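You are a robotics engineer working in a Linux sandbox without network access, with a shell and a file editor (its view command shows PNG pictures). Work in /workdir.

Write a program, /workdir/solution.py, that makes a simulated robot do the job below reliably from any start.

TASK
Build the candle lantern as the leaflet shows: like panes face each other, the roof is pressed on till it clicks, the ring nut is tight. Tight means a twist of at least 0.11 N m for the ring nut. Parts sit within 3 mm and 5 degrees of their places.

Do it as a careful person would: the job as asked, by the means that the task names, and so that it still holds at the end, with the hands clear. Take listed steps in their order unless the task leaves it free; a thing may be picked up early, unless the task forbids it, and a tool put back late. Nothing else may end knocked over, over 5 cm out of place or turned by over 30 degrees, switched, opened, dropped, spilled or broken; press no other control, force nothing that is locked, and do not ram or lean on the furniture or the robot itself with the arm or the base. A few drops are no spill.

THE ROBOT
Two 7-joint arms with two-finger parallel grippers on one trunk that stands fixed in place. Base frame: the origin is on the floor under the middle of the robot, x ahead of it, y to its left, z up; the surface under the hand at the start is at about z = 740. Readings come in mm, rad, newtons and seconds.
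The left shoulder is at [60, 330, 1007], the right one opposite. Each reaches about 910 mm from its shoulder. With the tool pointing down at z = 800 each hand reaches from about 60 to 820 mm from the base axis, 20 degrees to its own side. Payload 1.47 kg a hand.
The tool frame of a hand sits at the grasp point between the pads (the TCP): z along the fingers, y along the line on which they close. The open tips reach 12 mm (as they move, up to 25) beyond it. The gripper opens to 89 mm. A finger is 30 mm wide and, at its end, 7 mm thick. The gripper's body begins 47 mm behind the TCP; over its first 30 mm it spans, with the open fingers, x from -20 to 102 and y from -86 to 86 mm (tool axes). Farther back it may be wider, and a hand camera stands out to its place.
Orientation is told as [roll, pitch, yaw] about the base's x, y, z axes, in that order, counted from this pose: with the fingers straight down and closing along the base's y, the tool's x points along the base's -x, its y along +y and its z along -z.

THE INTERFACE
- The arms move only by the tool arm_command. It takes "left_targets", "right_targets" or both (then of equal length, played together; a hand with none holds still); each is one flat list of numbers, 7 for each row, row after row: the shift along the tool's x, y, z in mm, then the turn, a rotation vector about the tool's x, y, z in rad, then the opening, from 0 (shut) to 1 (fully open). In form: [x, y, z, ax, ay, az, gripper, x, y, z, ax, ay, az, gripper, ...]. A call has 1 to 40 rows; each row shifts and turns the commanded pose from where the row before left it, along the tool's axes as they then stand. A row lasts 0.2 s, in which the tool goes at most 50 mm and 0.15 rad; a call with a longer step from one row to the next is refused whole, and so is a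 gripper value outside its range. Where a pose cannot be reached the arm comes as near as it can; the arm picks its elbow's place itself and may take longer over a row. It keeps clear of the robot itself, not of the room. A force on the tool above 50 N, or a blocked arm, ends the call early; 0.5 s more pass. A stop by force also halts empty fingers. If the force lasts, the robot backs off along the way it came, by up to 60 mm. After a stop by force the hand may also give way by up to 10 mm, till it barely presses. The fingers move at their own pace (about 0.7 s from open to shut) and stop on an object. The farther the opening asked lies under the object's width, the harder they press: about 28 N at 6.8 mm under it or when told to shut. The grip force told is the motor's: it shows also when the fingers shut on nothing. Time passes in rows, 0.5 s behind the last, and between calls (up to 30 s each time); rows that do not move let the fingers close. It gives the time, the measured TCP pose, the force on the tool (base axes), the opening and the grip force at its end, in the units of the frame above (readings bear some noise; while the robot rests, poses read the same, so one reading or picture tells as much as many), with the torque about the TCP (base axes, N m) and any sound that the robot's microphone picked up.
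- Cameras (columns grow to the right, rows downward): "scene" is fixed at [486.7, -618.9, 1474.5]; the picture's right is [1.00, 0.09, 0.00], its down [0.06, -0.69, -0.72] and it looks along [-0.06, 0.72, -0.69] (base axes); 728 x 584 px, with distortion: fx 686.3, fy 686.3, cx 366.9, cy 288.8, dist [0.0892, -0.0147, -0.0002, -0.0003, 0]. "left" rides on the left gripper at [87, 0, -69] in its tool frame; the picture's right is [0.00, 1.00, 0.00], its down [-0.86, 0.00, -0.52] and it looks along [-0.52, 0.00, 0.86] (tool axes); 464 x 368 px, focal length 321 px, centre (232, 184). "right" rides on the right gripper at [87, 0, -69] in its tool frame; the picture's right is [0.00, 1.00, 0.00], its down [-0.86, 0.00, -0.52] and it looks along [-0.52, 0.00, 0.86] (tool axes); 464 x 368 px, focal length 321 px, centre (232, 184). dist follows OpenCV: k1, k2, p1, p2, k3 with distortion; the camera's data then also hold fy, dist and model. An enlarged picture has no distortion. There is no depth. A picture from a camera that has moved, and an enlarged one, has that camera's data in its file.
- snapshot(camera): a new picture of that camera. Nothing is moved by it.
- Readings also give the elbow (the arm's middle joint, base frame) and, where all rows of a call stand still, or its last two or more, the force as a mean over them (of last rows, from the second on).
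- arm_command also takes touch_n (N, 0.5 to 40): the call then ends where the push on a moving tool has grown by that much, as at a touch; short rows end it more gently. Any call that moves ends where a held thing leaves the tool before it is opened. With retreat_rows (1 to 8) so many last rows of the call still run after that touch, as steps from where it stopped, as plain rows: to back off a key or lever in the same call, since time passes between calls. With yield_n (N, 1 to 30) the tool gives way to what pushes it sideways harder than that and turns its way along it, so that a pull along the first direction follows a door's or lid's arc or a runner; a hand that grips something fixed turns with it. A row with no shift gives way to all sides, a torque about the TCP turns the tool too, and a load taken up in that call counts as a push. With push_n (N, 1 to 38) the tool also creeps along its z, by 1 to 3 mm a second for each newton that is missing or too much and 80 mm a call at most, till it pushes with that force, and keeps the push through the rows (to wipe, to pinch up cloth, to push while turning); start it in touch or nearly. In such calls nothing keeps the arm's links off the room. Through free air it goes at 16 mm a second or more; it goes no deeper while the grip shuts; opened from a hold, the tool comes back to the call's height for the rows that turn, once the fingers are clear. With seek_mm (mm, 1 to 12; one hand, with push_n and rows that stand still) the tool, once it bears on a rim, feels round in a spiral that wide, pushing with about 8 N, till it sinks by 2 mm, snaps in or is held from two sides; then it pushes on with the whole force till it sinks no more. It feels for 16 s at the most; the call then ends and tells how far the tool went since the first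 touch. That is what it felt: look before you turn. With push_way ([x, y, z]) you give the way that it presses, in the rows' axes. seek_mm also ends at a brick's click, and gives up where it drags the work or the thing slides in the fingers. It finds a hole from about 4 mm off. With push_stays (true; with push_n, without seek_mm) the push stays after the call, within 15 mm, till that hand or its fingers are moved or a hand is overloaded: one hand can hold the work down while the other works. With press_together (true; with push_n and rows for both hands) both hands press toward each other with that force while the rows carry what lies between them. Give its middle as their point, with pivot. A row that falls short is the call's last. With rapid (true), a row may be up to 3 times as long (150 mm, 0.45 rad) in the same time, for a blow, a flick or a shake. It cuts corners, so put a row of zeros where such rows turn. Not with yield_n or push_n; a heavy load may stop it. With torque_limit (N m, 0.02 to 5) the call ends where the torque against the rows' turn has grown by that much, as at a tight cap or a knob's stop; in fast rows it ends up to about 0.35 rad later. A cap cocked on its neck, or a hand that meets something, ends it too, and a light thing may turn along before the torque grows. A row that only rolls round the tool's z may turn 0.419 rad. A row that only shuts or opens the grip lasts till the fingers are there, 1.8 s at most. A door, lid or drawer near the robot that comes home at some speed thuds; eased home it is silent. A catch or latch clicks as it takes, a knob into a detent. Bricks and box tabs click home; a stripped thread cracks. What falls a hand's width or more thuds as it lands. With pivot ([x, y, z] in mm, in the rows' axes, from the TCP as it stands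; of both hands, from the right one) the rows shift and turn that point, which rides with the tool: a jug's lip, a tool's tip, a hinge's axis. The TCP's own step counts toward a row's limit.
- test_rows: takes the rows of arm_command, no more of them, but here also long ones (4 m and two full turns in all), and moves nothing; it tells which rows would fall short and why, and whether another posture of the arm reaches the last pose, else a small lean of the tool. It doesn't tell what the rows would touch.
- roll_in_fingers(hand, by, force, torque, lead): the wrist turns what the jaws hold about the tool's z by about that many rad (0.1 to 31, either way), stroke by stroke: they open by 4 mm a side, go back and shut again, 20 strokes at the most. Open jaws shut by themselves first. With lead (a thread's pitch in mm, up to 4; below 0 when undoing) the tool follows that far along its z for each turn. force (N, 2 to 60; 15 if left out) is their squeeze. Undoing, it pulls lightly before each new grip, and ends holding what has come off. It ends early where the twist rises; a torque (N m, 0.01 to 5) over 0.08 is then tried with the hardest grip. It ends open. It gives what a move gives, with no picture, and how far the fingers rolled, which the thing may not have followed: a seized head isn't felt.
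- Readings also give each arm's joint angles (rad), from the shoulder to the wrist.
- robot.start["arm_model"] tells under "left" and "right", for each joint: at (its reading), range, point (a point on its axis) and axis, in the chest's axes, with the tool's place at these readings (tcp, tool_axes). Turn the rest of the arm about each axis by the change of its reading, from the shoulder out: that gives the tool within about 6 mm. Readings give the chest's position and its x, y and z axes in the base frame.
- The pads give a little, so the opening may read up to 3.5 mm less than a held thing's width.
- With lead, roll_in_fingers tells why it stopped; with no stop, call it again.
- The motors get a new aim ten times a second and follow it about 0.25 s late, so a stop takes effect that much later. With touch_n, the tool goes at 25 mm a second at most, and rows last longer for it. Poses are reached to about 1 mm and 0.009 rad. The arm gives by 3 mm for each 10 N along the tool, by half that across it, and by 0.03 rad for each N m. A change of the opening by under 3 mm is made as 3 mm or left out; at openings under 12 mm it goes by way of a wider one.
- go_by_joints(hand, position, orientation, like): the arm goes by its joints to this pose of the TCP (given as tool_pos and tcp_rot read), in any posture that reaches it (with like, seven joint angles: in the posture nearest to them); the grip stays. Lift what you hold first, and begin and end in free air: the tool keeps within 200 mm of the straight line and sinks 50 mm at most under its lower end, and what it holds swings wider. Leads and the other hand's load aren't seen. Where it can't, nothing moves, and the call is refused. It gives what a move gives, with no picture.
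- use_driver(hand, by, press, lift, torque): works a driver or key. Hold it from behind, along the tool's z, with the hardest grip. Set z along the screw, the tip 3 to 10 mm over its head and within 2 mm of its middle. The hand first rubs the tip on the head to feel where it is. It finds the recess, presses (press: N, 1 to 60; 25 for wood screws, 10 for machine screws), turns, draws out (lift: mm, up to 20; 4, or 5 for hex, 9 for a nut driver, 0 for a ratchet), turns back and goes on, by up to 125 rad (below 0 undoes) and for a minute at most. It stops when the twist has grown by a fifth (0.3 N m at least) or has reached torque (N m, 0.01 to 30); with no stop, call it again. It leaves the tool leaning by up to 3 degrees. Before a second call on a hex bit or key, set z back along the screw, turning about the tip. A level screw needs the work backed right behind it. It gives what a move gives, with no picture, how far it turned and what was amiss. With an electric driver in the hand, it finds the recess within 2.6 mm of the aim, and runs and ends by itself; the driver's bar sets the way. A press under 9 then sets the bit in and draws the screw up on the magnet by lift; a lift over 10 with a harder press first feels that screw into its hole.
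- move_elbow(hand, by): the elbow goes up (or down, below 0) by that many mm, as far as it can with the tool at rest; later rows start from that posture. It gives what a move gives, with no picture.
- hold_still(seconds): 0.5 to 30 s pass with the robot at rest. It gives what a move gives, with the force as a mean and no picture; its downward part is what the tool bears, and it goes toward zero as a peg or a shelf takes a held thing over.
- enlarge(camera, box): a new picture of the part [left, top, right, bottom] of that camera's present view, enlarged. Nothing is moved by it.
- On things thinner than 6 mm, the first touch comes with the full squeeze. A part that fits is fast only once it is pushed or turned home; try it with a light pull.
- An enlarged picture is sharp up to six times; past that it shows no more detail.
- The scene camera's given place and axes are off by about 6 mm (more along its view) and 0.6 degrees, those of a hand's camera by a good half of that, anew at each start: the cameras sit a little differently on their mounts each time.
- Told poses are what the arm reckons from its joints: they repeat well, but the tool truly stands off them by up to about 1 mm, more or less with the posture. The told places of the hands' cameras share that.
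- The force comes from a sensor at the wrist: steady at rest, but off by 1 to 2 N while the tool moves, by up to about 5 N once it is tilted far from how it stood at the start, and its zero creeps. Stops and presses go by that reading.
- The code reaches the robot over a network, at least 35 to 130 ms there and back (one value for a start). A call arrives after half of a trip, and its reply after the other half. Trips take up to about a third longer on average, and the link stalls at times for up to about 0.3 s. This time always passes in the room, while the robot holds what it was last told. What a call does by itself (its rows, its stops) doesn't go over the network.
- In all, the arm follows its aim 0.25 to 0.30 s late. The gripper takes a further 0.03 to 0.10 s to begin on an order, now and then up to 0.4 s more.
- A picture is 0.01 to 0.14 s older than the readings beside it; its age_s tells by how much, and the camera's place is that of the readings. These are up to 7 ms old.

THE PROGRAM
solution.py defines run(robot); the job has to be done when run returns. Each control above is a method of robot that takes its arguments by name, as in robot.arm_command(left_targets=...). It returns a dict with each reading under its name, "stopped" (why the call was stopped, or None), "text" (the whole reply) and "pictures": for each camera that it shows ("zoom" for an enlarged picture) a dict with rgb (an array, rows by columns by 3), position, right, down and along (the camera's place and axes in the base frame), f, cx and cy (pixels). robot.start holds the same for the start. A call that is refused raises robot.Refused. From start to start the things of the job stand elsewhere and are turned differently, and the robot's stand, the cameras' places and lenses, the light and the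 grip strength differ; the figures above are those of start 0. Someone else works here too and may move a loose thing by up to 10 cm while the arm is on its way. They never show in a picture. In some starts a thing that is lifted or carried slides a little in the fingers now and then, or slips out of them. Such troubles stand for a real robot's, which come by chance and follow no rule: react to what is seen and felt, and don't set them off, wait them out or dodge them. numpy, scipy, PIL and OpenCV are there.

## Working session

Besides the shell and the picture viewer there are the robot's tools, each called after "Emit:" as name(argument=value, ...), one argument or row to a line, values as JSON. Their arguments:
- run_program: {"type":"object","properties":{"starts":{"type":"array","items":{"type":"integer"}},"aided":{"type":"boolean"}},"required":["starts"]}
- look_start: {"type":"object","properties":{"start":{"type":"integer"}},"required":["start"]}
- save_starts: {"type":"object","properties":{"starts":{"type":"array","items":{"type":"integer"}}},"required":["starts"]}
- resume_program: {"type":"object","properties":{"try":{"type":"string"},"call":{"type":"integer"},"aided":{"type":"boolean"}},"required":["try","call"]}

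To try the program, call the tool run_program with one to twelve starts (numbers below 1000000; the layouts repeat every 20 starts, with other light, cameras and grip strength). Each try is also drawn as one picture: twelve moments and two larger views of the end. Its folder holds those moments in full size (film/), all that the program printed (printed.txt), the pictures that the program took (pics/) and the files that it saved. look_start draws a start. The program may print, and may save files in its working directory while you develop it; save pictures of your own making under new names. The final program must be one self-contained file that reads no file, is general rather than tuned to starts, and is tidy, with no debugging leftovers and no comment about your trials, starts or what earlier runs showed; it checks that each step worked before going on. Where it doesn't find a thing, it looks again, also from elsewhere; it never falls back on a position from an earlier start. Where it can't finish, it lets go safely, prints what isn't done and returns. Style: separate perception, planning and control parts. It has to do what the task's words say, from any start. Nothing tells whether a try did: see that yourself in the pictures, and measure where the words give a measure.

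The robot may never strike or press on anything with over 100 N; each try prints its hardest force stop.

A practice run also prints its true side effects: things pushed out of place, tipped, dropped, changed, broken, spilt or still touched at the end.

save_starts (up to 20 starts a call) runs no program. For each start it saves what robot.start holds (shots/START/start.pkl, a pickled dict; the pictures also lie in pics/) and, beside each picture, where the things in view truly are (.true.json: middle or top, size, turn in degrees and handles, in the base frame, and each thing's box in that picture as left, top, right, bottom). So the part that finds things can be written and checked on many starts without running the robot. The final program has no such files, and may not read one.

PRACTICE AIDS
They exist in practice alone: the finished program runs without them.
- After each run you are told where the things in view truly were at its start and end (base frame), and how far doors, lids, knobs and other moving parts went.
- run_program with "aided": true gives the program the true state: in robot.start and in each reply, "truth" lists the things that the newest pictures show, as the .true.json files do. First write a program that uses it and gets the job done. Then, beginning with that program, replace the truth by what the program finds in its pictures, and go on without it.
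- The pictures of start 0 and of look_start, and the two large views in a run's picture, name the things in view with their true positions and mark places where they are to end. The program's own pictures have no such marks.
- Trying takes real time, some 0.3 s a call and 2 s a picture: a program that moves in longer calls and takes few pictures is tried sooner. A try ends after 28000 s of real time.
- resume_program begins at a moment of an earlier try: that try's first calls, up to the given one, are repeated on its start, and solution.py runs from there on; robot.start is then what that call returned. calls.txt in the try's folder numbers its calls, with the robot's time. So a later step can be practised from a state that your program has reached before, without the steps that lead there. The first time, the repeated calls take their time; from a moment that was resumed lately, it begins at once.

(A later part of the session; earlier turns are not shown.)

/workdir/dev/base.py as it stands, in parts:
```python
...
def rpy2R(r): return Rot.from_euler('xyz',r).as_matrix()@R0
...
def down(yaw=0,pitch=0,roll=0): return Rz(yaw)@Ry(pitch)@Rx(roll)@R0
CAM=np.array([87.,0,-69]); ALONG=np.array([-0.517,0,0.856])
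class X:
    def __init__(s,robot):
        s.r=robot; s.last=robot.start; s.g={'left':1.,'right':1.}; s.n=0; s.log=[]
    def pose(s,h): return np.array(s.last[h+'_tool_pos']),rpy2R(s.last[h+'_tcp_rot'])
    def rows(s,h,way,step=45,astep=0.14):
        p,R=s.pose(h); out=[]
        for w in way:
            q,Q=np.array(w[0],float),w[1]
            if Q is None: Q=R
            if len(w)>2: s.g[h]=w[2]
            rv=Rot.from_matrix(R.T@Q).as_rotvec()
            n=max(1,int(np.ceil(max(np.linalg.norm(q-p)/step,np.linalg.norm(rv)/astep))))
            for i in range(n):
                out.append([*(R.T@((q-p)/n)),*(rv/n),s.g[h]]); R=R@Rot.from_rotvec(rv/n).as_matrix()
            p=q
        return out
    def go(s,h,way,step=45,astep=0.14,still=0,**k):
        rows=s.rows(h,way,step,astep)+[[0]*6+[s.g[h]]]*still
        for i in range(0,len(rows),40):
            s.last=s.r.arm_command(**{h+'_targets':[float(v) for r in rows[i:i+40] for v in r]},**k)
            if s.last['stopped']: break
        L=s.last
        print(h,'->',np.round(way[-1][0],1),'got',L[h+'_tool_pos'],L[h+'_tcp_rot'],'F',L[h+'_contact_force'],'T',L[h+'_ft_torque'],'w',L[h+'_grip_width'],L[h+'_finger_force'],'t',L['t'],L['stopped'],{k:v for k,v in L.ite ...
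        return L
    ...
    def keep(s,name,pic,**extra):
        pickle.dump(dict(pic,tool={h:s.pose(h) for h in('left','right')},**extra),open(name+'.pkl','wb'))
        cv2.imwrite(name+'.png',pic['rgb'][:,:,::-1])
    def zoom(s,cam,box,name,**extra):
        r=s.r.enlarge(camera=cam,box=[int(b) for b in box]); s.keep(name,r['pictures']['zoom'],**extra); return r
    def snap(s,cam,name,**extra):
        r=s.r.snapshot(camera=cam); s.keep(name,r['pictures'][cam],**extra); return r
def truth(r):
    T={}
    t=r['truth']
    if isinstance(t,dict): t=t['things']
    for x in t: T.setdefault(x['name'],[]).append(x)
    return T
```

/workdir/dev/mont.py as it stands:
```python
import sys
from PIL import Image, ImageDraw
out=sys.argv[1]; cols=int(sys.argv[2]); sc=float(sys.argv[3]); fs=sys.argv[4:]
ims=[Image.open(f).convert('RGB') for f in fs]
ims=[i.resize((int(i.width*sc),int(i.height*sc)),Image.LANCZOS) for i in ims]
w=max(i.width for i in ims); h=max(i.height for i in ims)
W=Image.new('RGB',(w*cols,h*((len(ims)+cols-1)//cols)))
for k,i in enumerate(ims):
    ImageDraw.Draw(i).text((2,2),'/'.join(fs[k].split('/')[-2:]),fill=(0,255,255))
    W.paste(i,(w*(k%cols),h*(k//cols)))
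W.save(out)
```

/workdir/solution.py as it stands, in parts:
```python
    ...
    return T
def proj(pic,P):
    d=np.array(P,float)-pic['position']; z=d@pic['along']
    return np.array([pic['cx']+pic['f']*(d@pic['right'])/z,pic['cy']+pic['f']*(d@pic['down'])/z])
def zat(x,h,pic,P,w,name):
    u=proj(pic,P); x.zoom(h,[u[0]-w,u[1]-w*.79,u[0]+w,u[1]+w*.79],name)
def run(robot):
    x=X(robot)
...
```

View /workdir/view/a.png

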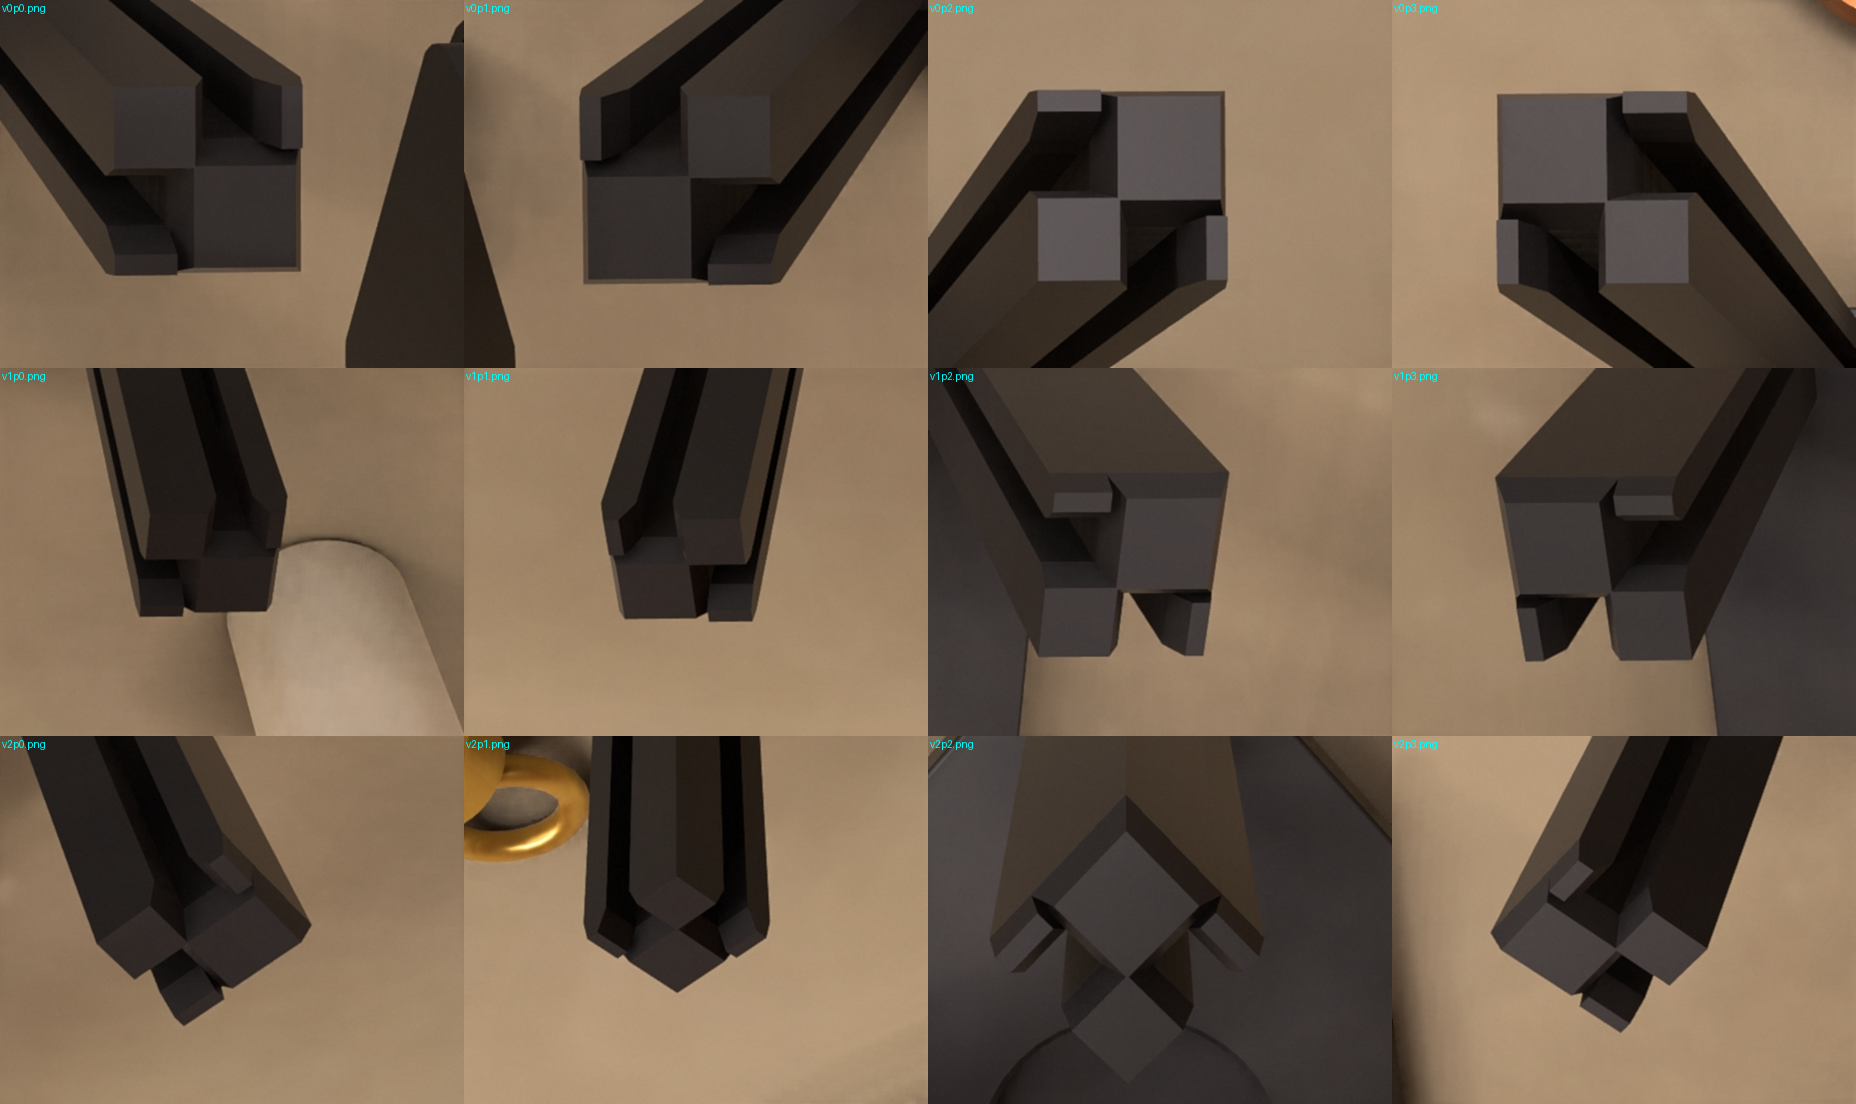

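View /workdir/view/b.png

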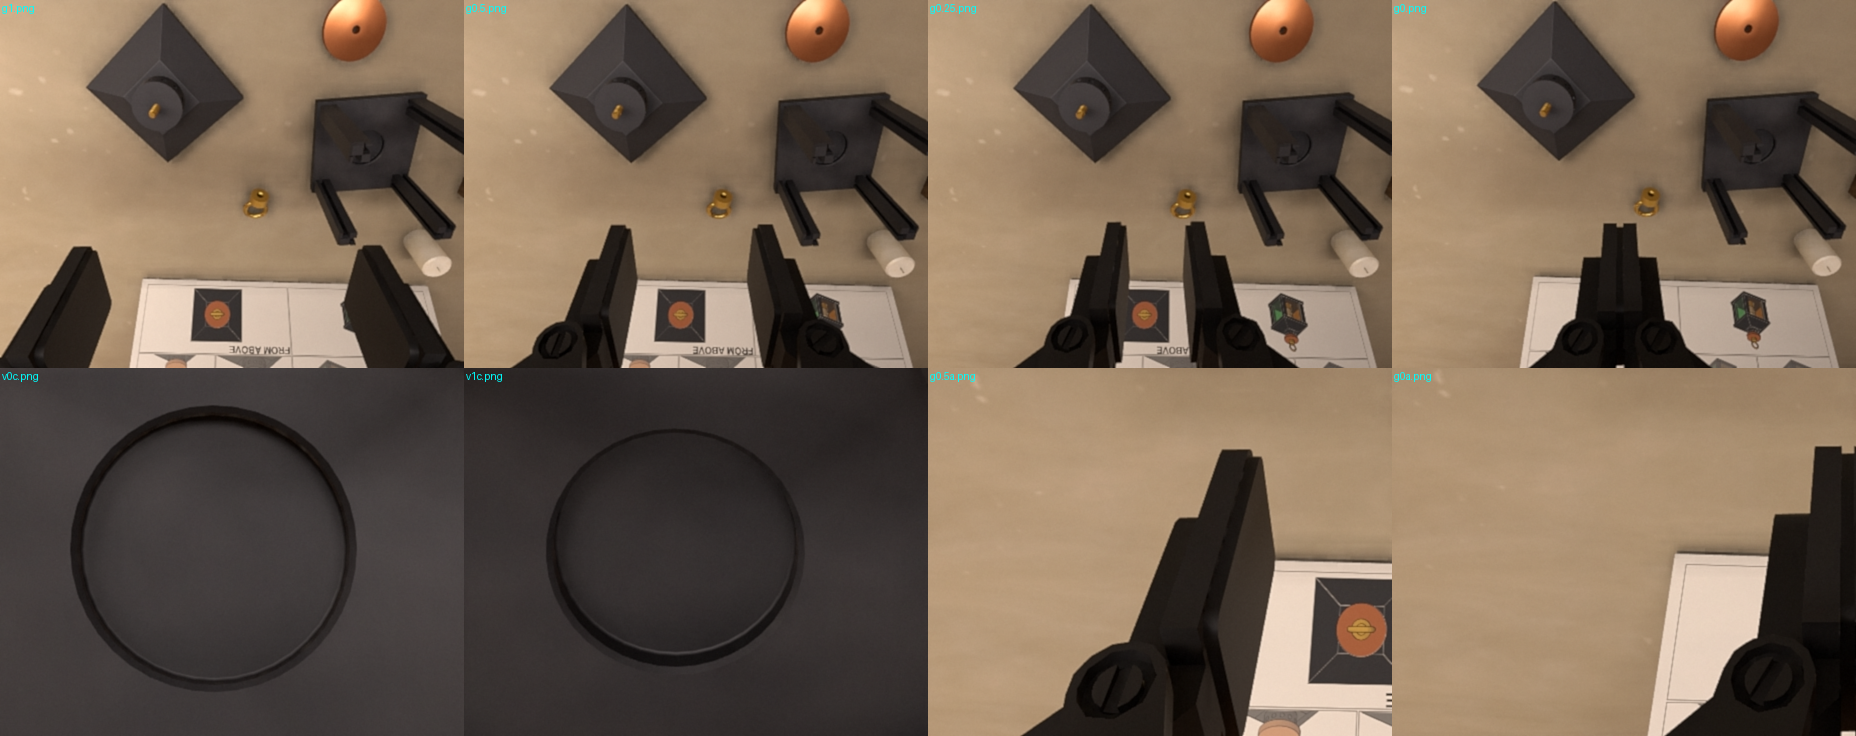

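```bash
cd /workdir && python3 - <<'EOF'
import re
s=open('dev/base.py').read()
s=s.replace("s.n=0; s.log=[]","s.cmd={h:s.meas(h) for h in('left','right')}")
s=s.replace("    def pose(s,h): return np.array(s.last[h+'_tool_pos']),rpy2R(s.last[h+'_tcp_rot'])",
"    def meas(s,h): return np.array(s.last[h+'_tool_pos']),rpy2R(s.last[h+'_tcp_rot'])\n    def pose(s,h): return s.cmd[h]")
s=s.replace("        return out\n","        s.cmd[h]=(p,R)\n        return out\n")
s=s.replace("            if s.last['stopped']: break\n","            if s.last['stopped']: s.cmd[h]=s.meas(h); break\n")
s=s.replace("tool={h:s.pose(h) for h in('left','right')}","tool={h:s.meas(h) for h in('left','right')},width={h:s.last[h+'_grip_width'] for h in('left','right')},joints={h:s.last[h+'_joint angles'] for h in('left','right')}")
s=s.replace("box=[int(b) for b in box]); s.keep(name,r['pictures']['zoom'],**extra)","box=[int(b) for b in box]); s.keep(name,r['pictures']['zoom'],cam=cam,**extra)").replace("s.keep(name,r['pictures'][cam],**extra)","s.keep(name,r['pictures'][cam],cam=cam,**extra)")
s+='''
def proj(pic,P):
    d=np.array(P,float)-pic['position']; z=d@pic['along']
    return np.array([pic['cx']+pic['f']*(d@pic['right'])/z,pic['cy']+pic['f']*(d@pic['down'])/z])
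def rad(a): return np.radians(a)
'''
open('dev/base.py','w').write(s)
EOF
cat > dev/e3.py <<'EOF'
def run(robot):
    x=X(robot); T=truth(robot.start)
    pickle.dump(T,open('truth.pkl','wb'))
    F=np.array(T['lantern frame'][0]['centre'])
    print(robot.test_rows(right_targets=[0,0,100,0,0,0,1,-600,0,0,0,0,0,1]))
    park={'left':(330,450,1030),'right':(330,-450,1030)}
    sg={'left':1,'right':-1}
    for h in('left','right'): x.go(h,[(park[h],down(rad(sg[h]*30)))])
    def hop(h,p,R):
        z=max(p[2],960)
        x.go(h,[(x.pose(h)[0]*[1,1,0]+[0,0,max(z,x.pose(h)[0][2])],None),(p*[1,1,0]+[0,0,z],R),(p,R)],still=1)
    for h in('left','right'):
        s=sg[h]
        for k,(yaw,pitch,roll,d) in enumerate([(0,0,0,250),(0,31,0,230),(45,0,0,250),(90,0,0,250),(90,25,0,230),(135,0,0,250),(180,0,0,250),(60,5,25,250),(30,5,-20,250),(0,0,0,330)]):
            R=down(rad(s*yaw),rad(pitch),rad(roll))
            if yaw>100: R=down(rad(s*yaw))
            p=F+[0,0,0]-R@(CAM+d*ALONG)
            if k==7: x.go(h,[(x.pose(h)[0],down(rad(s*100)))])
            hop(h,p,R)
            x.snap(h,f'{h}_F{k}')
            w=145*250/d
            x.zoom(h,[232-w,200-w*.79,232+w,200+w*.79],f'{h}_F{k}z')
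        # fingers over the bare table
        hop(h,np.array([380.,s*540,900]),down(rad(s*40),rad(20)))
        for g in (1,.75,.5,.25,.1,1):
            x.go(h,[(*x.pose(h),g)],still=5)
            x.snap(h,f'{h}_G{g}')
            y=40+g*130; a=min(max(232-y-90,0),52)
            x.zoom(h,[a,215,a+193,368],f'{h}_G{g}a'); x.zoom(h,[464-a-193,215,464-a,368],f'{h}_G{g}b')
        x.go(h,[(park[h],down(rad(s*30)))])
    for n,key,d,w in [('roof','lantern roof',230,140),('nut','ring nut',190,50),('cowl','copper cowl',190,70),('cup','votive cup',200,55),('candle','votive candle',220,60),('pane','green glass pane',260,130)]:
        P=np.array(T[key][0]['centre']); h='left' if P[1]>0 else 'right'; s=sg[h]
        for k,(yaw,pitch) in enumerate([(10,0),(60,25),(110,0)]):
            R=down(rad(s*yaw),rad(pitch)); 
            dd=d
            while (P-R@(CAM+dd*ALONG))[2]<895: dd+=5
            hop(h,P-R@(CAM+dd*ALONG),R)
            ww=w*d/dd
            x.zoom(h,[232-ww,184-ww*.79,232+ww,184+ww*.79],f'{n}{k}')
        x.go(h,[(x.pose(h)[0]*[1,1,0]+[0,0,1000],None),(park[h],down(rad(s*30)))])
EOF
cat dev/base.py dev/e3.py > solution.py
```

```text
(no output)
```

Emit:
run_program(
  starts=[14,15,8],
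  aided=true,
)

```text
start 14: the program ran to its end; ended at 174 s after 159 calls; force stops 0; side effects: none; picture: runs/004_start14/film.png
truly, at the start (base frame, mm): lantern frame middle [461.0, 28.0, 794.0], turned 4.0 degrees; votive cup middle [364.0, 188.0, 754.0], turned 60.0 degrees; votive candle middle [600.0, 131.0, 767.0], turned -82.0 degrees; orange glass pane middle [474.0, 338.0, 792.0], turned 0.0 degrees; green glass pane middle [474.0, 234.0, 792.0], turned 0.0 degrees; orange glass pane middle [474.0, 286.0, 792.0], turned 0.0 degrees; green glass pane middle [474.0, 182.0, 792.0], turned 0.0 degrees; copper cowl middle [343.0, -5.0, 746.0], turned -122.0 degrees; lantern roof middle [400.0, -184.0, 778.0], turned 131.0 degrees; ring nut middle [542.0, -88.0, 748.0], turned 81.0 degrees; leaflet middle [776.0, -41.0, 873.0], turned -93.0 degrees
truly, at the end (base frame, mm): lantern frame middle [461.0, 28.0, 794.0], turned 4.0 degrees; votive cup middle [364.0, 188.0, 754.0], turned 60.0 degrees; votive candle middle [600.0, 131.0, 767.0], turned -82.0 degrees; orange glass pane middle [474.0, 338.0, 792.0], turned 0.0 degrees; green glass pane middle [474.0, 234.0, 792.0], turned 0.0 degrees; orange glass pane middle [474.0, 286.0, 792.0], turned 0.0 degrees; green glass pane middle [474.0, 182.0, 792.0], turned 0.0 degrees; copper cowl middle [343.0, -5.0, 746.0], turned -122.0 degrees; lantern roof middle [400.0, -184.0, 778.0], turned 131.0 degrees; ring nut middle [542.0, -88.0, 748.0], turned 81.0 degrees
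, -1.921] F [-0.2, -0.3, 0.2] T [0.04, -0.02, -0.02] w 88.8 0.0 t 121.6 None {}
right -> [ 330 -450 1030] got [329.2, -449.3, 1028.5] [0.003, 0.004, -0.53] F [0.6, -0.1, -0.6] T [0.01, 0.07, 0.01] w 88.8 0.1 t 125.2 None {}
right -> [298.8   2.8 895.3] got [298.9, 3.5, 893.6] [-0.002, 0.001, -0.182] F [0.2, 0.1, 0.0] T [-0.01, 0.03, -0.01] w 88.8 0.0 t 128.7 None {}
right -> [354.5 -24.9 895.3] got [355.3, -24.9, 893.9] [0.002, 0.44, -1.05] F [0.3, -0.1, -0.3] T [0.03, 0.05, 0.01] w 88.8 0.1 t 131.7 None {}
right -> [358.3  37.1 895.3] got [359.9, 37.8, 893.9] [0.002, 0.003, -1.922] F [0.2, 0.2, 0.0] T [-0.03, 0.02, 0.0] w 88.8 0.0 t 134.7 None {}
right -> [ 330 -450 1030] got [327.9, -449.8, 1026.9] [0.005, 0.0, -0.529] F [0.1, 0.1, 0.0] T [-0.02, 0.01, -0.01] w 88.8 0.1 t 138.2 None {}
left -> [322.4 180.7 899. ] got [322.8, 179.9, 899.0] [0.0, 0.0, 0.174] F [0.3, -0.2, 0.1] T [0.03, 0.05, 0.01] w 88.8 0.0 t 141.0 None {}
left -> [375.8 208.4 898.3] got [376.3, 207.7, 898.6] [0.001, 0.437, 1.049] F [0.0, 0.0, 0.1] T [0.0, 0.01, 0.0] w 88.8 0.0 t 144.0 None {}
left -> [378.5 148.3 899. ] got [379.0, 148.0, 899.0] [-0.002, -0.002, 1.92] F [0.5, -0.1, -0.1] T [0.0, 0.06, 0.01] w 88.8 0.1 t 147.0 None {}
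left -> [ 330  450 1030] got [330.0, 449.6, 1029.7] [-0.003, 0.002, 0.519] F [0.8, -0.5, -0.2] T [0.06, 0.1, 0.0] w 88.8 0.0 t 150.2 None {}
left -> [566.  125.  899.2] got [566.7, 124.4, 898.9] [0.0, 0.0, 0.18] F [0.3, 0.2, 0.1] T [-0.04, 0.04, 0.0] w 88.8 0.1 t 153.6 None {}
left -> [612.6 152.8 896.4] got [612.7, 152.3, 896.9] [0.002, 0.437, 1.049] F [0.4, 0.2, -0.1] T [-0.05, 0.06, -0.01] w 88.8 0.1 t 156.6 None {}
left -> [611.8  98.6 899.2] got [611.7, 98.3, 899.3] [0.0, 0.0, 1.923] F [0.2, 0.0, 0.0] T [0.0, 0.04, 0.0] w 88.8 0.1 t 159.6 None {}
left -> [ 330  450 1030] got [330.2, 447.1, 1029.2] [0.005, -0.005, 0.536] F [0.2, -0.2, -0.1] T [0.02, 0.04, -0.01] w 88.8 0.0 t 163.1 None {}
left -> [427.3 225.8 945.6] got [427.8, 224.9, 945.1] [-0.002, 0.002, 0.176] F [0.4, -0.3, 0.1] T [0.04, 0.05, -0.01] w 88.8 0.2 t 165.6 None {}
left -> [485.  253.  951.2] got [484.9, 252.3, 950.8] [-0.002, 0.437, 1.048] F [0.1, 0.0, -0.2] T [0.0, 0.01, -0.01] w 88.8 0.1 t 168.2 None {}
left -> [490.2 189.4 945.6] got [490.3, 188.7, 945.8] [-0.002, -0.003, 1.922] F [0.3, 0.1, 0.1] T [-0.02, 0.03, 0.0] w 88.8 0.1 t 171.0 None {}
left -> [ 330  450 1030] got [330.1, 447.4, 1029.0] [0.009, -0.002, 0.534] F [0.3, -0.3, 0.1] T [0.04, 0.02, -0.02] w 88.8 0.1 t 174.1 None {}

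start 15: the program ran to its end; ended at 141 s after 159 calls; force stops 0; side effects: none; picture: runs/004_start15/film.png
truly, at the start (base frame, mm): lantern frame middle [509.0, 82.0, 794.0], turned -11.0 degrees; votive cup middle [351.0, 26.0, 754.0], turned -141.0 degrees; votive candle middle [396.0, 328.0, 767.0], turned -109.0 degrees; orange glass pane middle [474.0, 338.0, 792.0], turned 0.0 degrees; green glass pane middle [474.0, 234.0, 792.0], turned 0.0 degrees; orange glass pane middle [474.0, 286.0, 792.0], turned 0.0 degrees; green glass pane middle [474.0, 182.0, 792.0], turned 0.0 degrees; copper cowl middle [399.0, -124.0, 746.0], turned 66.0 degrees; lantern roof middle [544.0, -68.0, 778.0], turned 89.0 degrees; ring nut middle [311.0, -255.0, 748.0], turned -59.0 degrees
truly, at the end (base frame, mm): lantern frame middle [509.0, 82.0, 794.0], turned -11.0 degrees; votive cup middle [351.0, 26.0, 754.0], turned -141.0 degrees; votive candle middle [396.0, 328.0, 767.0], turned -109.0 degrees; orange glass pane middle [474.0, 338.0, 792.0], turned 0.0 degrees; green glass pane middle [474.0, 234.0, 792.0], turned 0.0 degrees; orange glass pane middle [474.0, 286.0, 792.0], turned 0.0 degrees; green glass pane middle [474.0, 182.0, 792.0], turned 0.0 degrees; copper cowl middle [399.0, -124.0, 746.0], turned 66.0 degrees; lantern roof middle [544.0, -68.0, 778.0], turned 89.0 degrees; ring nut middle [311.0, -255.0, 748.0], turned -59.0 degrees
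 T [0.01, 0.03, 0.01] w 88.4 0.1 t 107.1 None {}
right -> [ 330 -450 1030] got [456.5, -46.4, 1193.1] [0.266, -0.199, 1.056] F [0.3, -0.5, 0.9] T [0.03, 0.04, 0.01] w 88.4 0.1 t 110.4 None {}
right -> [ 354.8 -116.2  895.3] got [107.8, 1.2, 1114.6] [0.182, -0.274, 1.398] F [0.0, -0.5, 0.8] T [0.02, -0.02, -0.01] w 88.4 0.1 t 113.4 None {}
right -> [ 410.5 -143.9  895.3] got [135.0, 55.5, 1127.8] [0.358, 0.37, 0.695] F [0.3, -0.7, 0.3] T [0.07, 0.01, -0.06] w 88.4 0.1 t 116.5 None {}
right -> [414.3 -81.9 895.3] got [73.7, 56.6, 1136.7] [0.246, 0.222, -0.295] F [0.2, -0.3, 0.1] T [0.03, 0.03, 0.01] w 88.4 0.1 t 119.5 None {}
right -> [ 330 -450 1030] got [457.1, -46.3, 1192.3] [0.269, -0.201, 1.051] F [-0.3, 0.1, 0.2] T [-0.01, -0.04, -0.02] w 88.4 0.1 t 122.8 None {}
left -> [309.4  18.7 899. ] got [308.1, 18.7, 897.9] [0.003, -0.003, 0.173] F [0.0, -0.3, -0.1] T [0.04, -0.01, 0.01] w 88.8 0.1 t 126.2 None {}
left -> [362.8  46.4 898.3] got [361.3, 46.2, 896.7] [0.002, 0.433, 1.049] F [-1.2, 0.2, 0.9] T [-0.02, -0.19, 0.1] w 88.8 0.0 t 129.3 None {}
left -> [365.5 -13.7 899. ] got [364.5, -14.1, 897.3] [-0.005, -0.002, 1.92] F [0.1, -0.1, -0.1] T [0.02, 0.0, 0.0] w 88.8 0.1 t 132.3 None {}
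left -> [ 330  450 1030] got [364.9, -14.3, 976.8] [-0.002, 0.0, 1.918] F [0.4, -0.1, -0.1] T [0.01, 0.04, 0.0] w 88.8 0.0 t 133.6 None {}
left -> [362.  322.  899.2] got [364.7, -14.3, 976.5] [0.0, -0.001, 1.918] F [-0.2, -0.3, -0.1] T [0.04, -0.04, 0.0] w 88.8 0.0 t 134.6 None {}
left -> [408.6 349.8 896.4] got [364.7, -14.2, 976.5] [0.0, -0.001, 1.918] F [-0.4, -0.2, -0.3] T [0.03, -0.06, 0.0] w 88.8 0.1 t 135.5 None {}
left -> [407.8 295.6 899.2] got [364.7, -14.2, 976.5] [-0.002, -0.001, 1.918] F [-0.1, -0.4, -0.3] T [0.05, -0.03, 0.0] w 88.8 0.1 t 136.3 None {}
left -> [ 330  450 1030] got [364.7, -14.2, 976.5] [0.0, -0.001, 1.918] F [-0.3, -0.3, -0.3] T [0.04, -0.05, 0.0] w 88.8 0.1 t 137.2 None {}
left -> [427.3 225.8 945.6] got [364.7, -14.3, 976.5] [0.0, -0.001, 1.918] F [-0.2, -0.3, -0.1] T [0.04, -0.04, 0.0] w 88.8 0.1 t 138.2 None {}
left -> [485.  253.  951.2] got [364.7, -14.2, 976.5] [-0.002, -0.001, 1.918] F [-0.4, -0.4, -0.3] T [0.06, -0.06, 0.0] w 88.8 0.2 t 139.1 None {}
left -> [490.2 189.4 945.6] got [364.7, -14.2, 976.5] [0.0, -0.001, 1.918] F [-0.2, -0.3, -0.2] T [0.05, -0.03, 0.0] w 88.8 0.0 t 140.0 None {}
left -> [ 330  450 1030] got [364.7, -14.3, 976.5] [0.0, -0.001, 1.918] F [-0.3, -0.4, -0.2] T [0.06, -0.06, 0.0] w 88.8 0.0 t 140.8 None {}

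start 8: the program ran to its end; ended at 148 s after 159 calls; force stops 0; side effects: none; picture: runs/004_start8/film.png
truly, at the start (base frame, mm): lantern frame middle [542.0, 101.0, 794.0], turned -91.0 degrees; votive cup middle [407.0, 363.0, 754.0], turned 128.0 degrees; votive candle middle [415.0, 237.0, 767.0], turned -164.0 degrees; orange glass pane middle [524.0, 388.0, 792.0], turned 0.0 degrees; green glass pane middle [524.0, 284.0, 792.0], turned 0.0 degrees; orange glass pane middle [524.0, 336.0, 792.0], turned 0.0 degrees; green glass pane middle [524.0, 232.0, 792.0], turned 0.0 degrees; copper cowl middle [376.0, 105.0, 746.0], turned -73.0 degrees; lantern roof middle [607.0, -67.0, 778.0], turned 60.0 degrees; ring nut middle [413.0, -41.0, 748.0], turned -61.0 degrees; leaflet middle [807.0, 30.0, 873.0], turned -91.0 degrees
truly, at the end (base frame, mm): lantern frame middle [542.0, 101.0, 794.0], turned -91.0 degrees; votive cup middle [407.0, 363.0, 754.0], turned 128.0 degrees; votive candle middle [415.0, 237.0, 767.0], turned -164.0 degrees; orange glass pane middle [524.0, 388.0, 792.0], turned 0.0 degrees; green glass pane middle [524.0, 284.0, 792.0], turned 0.0 degrees; orange glass pane middle [524.0, 336.0, 792.0], turned 0.0 degrees; green glass pane middle [524.0, 232.0, 792.0], turned 0.0 degrees; copper cowl middle [376.0, 105.0, 746.0], turned -73.0 degrees; lantern roof middle [607.0, -67.0, 778.0], turned 60.0 degrees; ring nut middle [413.0, -41.0, 748.0], turned -61.0 degrees; leaflet middle [807.0, 30.0, 873.0], turned -91.0 degrees
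] T [-0.02, 0.0, 0.01] w 88.9 0.1 t 95.6 None {}
right -> [ 330 -450 1030] got [334.9, -516.2, 1105.5] [-0.061, 0.114, -0.579] F [0.1, 0.2, 0.3] T [-0.02, 0.0, 0.0] w 88.9 0.1 t 99.8 None {}
left -> [331.8  97.2 895.3] got [504.0, 466.4, 915.3] [-0.195, -0.246, -2.723] F [0.0, -0.3, 0.1] T [0.04, 0.0, -0.01] w 88.9 0.0 t 103.0 None {}
left -> [387.5 124.9 895.3] got [457.7, 426.4, 927.4] [-0.339, 0.398, -2.014] F [0.4, -0.3, 0.1] T [0.04, 0.05, 0.02] w 88.9 0.2 t 106.0 None {}
left -> [391.3  62.9 895.3] got [441.6, 485.8, 936.7] [-0.211, 0.229, -1.025] F [0.2, 0.0, 0.3] T [-0.01, 0.01, 0.0] w 88.9 0.0 t 109.1 None {}
left -> [ 330  450 1030] got [615.2, 114.0, 993.4] [-0.267, -0.166, -2.379] F [0.0, 0.0, 0.1] T [0.01, -0.02, -0.01] w 88.9 0.1 t 112.6 None {}
left -> [365.4 355.7 899. ] got [525.0, 207.8, 892.0] [-0.192, -0.246, -2.723] F [0.5, -0.3, 0.3] T [0.04, 0.05, -0.01] w 88.9 0.1 t 114.9 None {}
left -> [418.8 383.4 898.3] got [480.2, 168.7, 902.0] [-0.34, 0.4, -2.013] F [0.4, -0.3, 0.1] T [0.04, 0.05, 0.03] w 88.9 0.1 t 118.0 None {}
left -> [421.5 323.3 899. ] got [465.8, 225.9, 911.2] [-0.218, 0.23, -1.023] F [0.3, 0.1, 0.1] T [-0.01, 0.04, 0.0] w 88.9 0.2 t 121.1 None {}
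left -> [ 330  450 1030] got [615.3, 114.4, 993.7] [-0.267, -0.166, -2.372] F [0.3, 0.4, 0.1] T [-0.02, 0.02, 0.02] w 88.9 0.1 t 124.6 None {}
left -> [381.  231.  899.2] got [485.2, 324.6, 913.7] [-0.194, -0.246, -2.721] F [0.0, 0.2, 0.5] T [-0.03, -0.02, 0.01] w 88.9 0.1 t 127.4 None {}
left -> [427.6 258.8 896.4] got [446.1, 287.1, 919.7] [-0.337, 0.402, -2.007] F [-0.1, -0.1, 0.2] T [0.0, -0.03, -0.01] w 88.9 0.1 t 130.4 None {}
left -> [426.8 204.6 899.2] got [437.1, 340.2, 929.6] [-0.217, 0.227, -1.025] F [0.0, 0.2, 0.3] T [-0.02, -0.03, 0.01] w 88.9 0.1 t 133.5 None {}
left -> [ 330  450 1030] got [615.6, 113.8, 993.4] [-0.265, -0.162, -2.376] F [0.3, 0.1, -0.2] T [0.0, 0.05, 0.01] w 88.9 0.0 t 137.0 None {}
left -> [477.3 275.8 945.6] got [417.8, 255.6, 977.6] [-0.197, -0.248, -2.719] F [0.1, 0.0, 0.1] T [0.0, -0.01, 0.0] w 88.9 0.1 t 139.7 None {}
left -> [535.  303.  951.2] got [371.7, 215.0, 994.9] [-0.338, 0.405, -2.014] F [0.2, -0.1, 0.4] T [0.0, 0.02, 0.02] w 88.9 0.1 t 142.3 None {}
left -> [540.2 239.4 945.6] got [352.4, 276.0, 999.9] [-0.216, 0.232, -1.021] F [0.2, -0.2, 0.3] T [0.04, 0.0, -0.02] w 88.9 0.1 t 145.0 None {}
left -> [ 330  450 1030] got [615.7, 115.7, 992.7] [-0.269, -0.163, -2.37] F [0.1, 0.3, 0.0] T [-0.02, 0.0, 0.0] w 88.9 0.0 t 148.3 None {}
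```

```bash
cd /workdir/runs; head -1 004_start14/printed.txt | cut -c1-1200; for s in 15 8; do echo == $s; python3 - <<EOF
import re,numpy as np
L=open('004_start$s/printed.txt').read().split('\n')
n=0
for i,l in enumerate(L):
    m=re.match(r'(\w+) -> \[(.*?)\] got \[(.*?)\]',l)
    if m:
        a=np.array(m[2].split(),float); b=np.array(m[3].split(','),float)
        if np.linalg.norm(a-b)>3:
            print(L[i-1][:110]); print(i,l[:110]); n+=1
            if n>1: break
EOF
done
```

```text
{'stopped': None, 'text': 'right hand would fall short: row 2 (row 2: the arm is stretched; short by 307.0 mm and 0.0 rad; no clear posture reaches the last pose from here)', 'right hand would fall short': 'row 2 (row 2: the arm is stretched; short by 307.0 mm and 0.0 rad; no clear posture reaches the last pose from here)', 'truth': [{'name': 'lantern frame', 'centre': [461.0, 28.0, 794.0], 'size': [110.0, 110.0, 108.0], 'yaw': 4.0, 'tilt': 0, 'foot_top_z': [740.0, 848.0]}, {'name': 'votive cup', 'centre': [364.0, 188.0, 754.0], 'size': [40.0, 40.0, 28.0], 'yaw': 60.0, 'tilt': 0, 'foot_top_z': [740.0, 768.0]}, {'name': 'votive candle', 'centre': [600.0, 131.0, 767.0], 'size': [34.0, 34.0, 54.0], 'yaw': -82.0, 'tilt': 0, 'foot_top_z': [740.0, 794.0]}, {'name': 'orange glass pane', 'centre': [474.0, 338.0, 792.0], 'size': [81.0, 3.0, 93.0], 'yaw': 0.0, 'tilt': 0, 'foot_top_z': [746.0, 839.0]}, {'name': 'green glass pane', 'centre': [474.0, 234.0, 792.0], 'size': [81.0, 3.0, 93.0], 'yaw': 0.0, 'tilt': 0, 'foot_top_z': [746.0, 839.0]}, {'name': 'orange glass pane', 'centre': [474.0, 286.0, 792.0], 'size': [81.0, 3.0, 93.0], 'yaw': 0.0, 'tilt': 0, 'foot_top_z': [746.0, 839.0]}, {'name':
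== 15
right -> [466.8  82.  939. ] got [466.6, 82.0, 938.6] [-0.002, 0.002, 0.002] F [-0.2, -0.1, 0.1] T [0.0, -0.03
23 right -> [547.5  82.  920. ] got [521.0, 81.9, 959.5] [-0.002, 0.361, 0.002] F [0.2, -0.2, 0.4] T [0.01, 0.01,
right -> [547.5  82.  920. ] got [521.0, 81.9, 959.5] [-0.002, 0.361, 0.002] F [0.2, -0.2, 0.4] T [0.01, 0.01,
24 right -> [479.1 111.9 939. ] got [515.8, 81.6, 981.8] [0.0, 0.358, 0.0] F [0.2, 0.2, 0.2] T [-0.04, 0.01, 0.0]
== 8
left -> [499.8 101.  939. ] got [500.1, 100.6, 938.9] [-0.002, 0.0, 0.0] F [-0.2, -0.2, 0.0] T [0.03, -0.03, 0
4 left -> [580.5 101.  920. ] got [566.3, 101.4, 960.4] [0.002, 0.44, 0.0] F [-0.1, 0.5, 0.1] T [-0.05, -0.01, 0
left -> [580.5 101.  920. ] got [566.3, 101.4, 960.4] [0.002, 0.44, 0.0] F [-0.1, 0.5, 0.1] T [-0.05, -0.01, 0
5 left -> [512.1  71.1 939. ] got [562.7, 100.8, 982.8] [0.0, 0.438, -0.002] F [0.3, 0.4, 0.1] T [-0.03, 0.03, 0
```

```bash
cd /workdir/runs/004_start14; python3 ../../dev/mont.py ../../view/a.png 5 0.85 roof?.png nut?.png cowl?.png cup?.png candle?.png pane?.png left_G1a.png left_G0.25b.png
```

```text
(no output)
```

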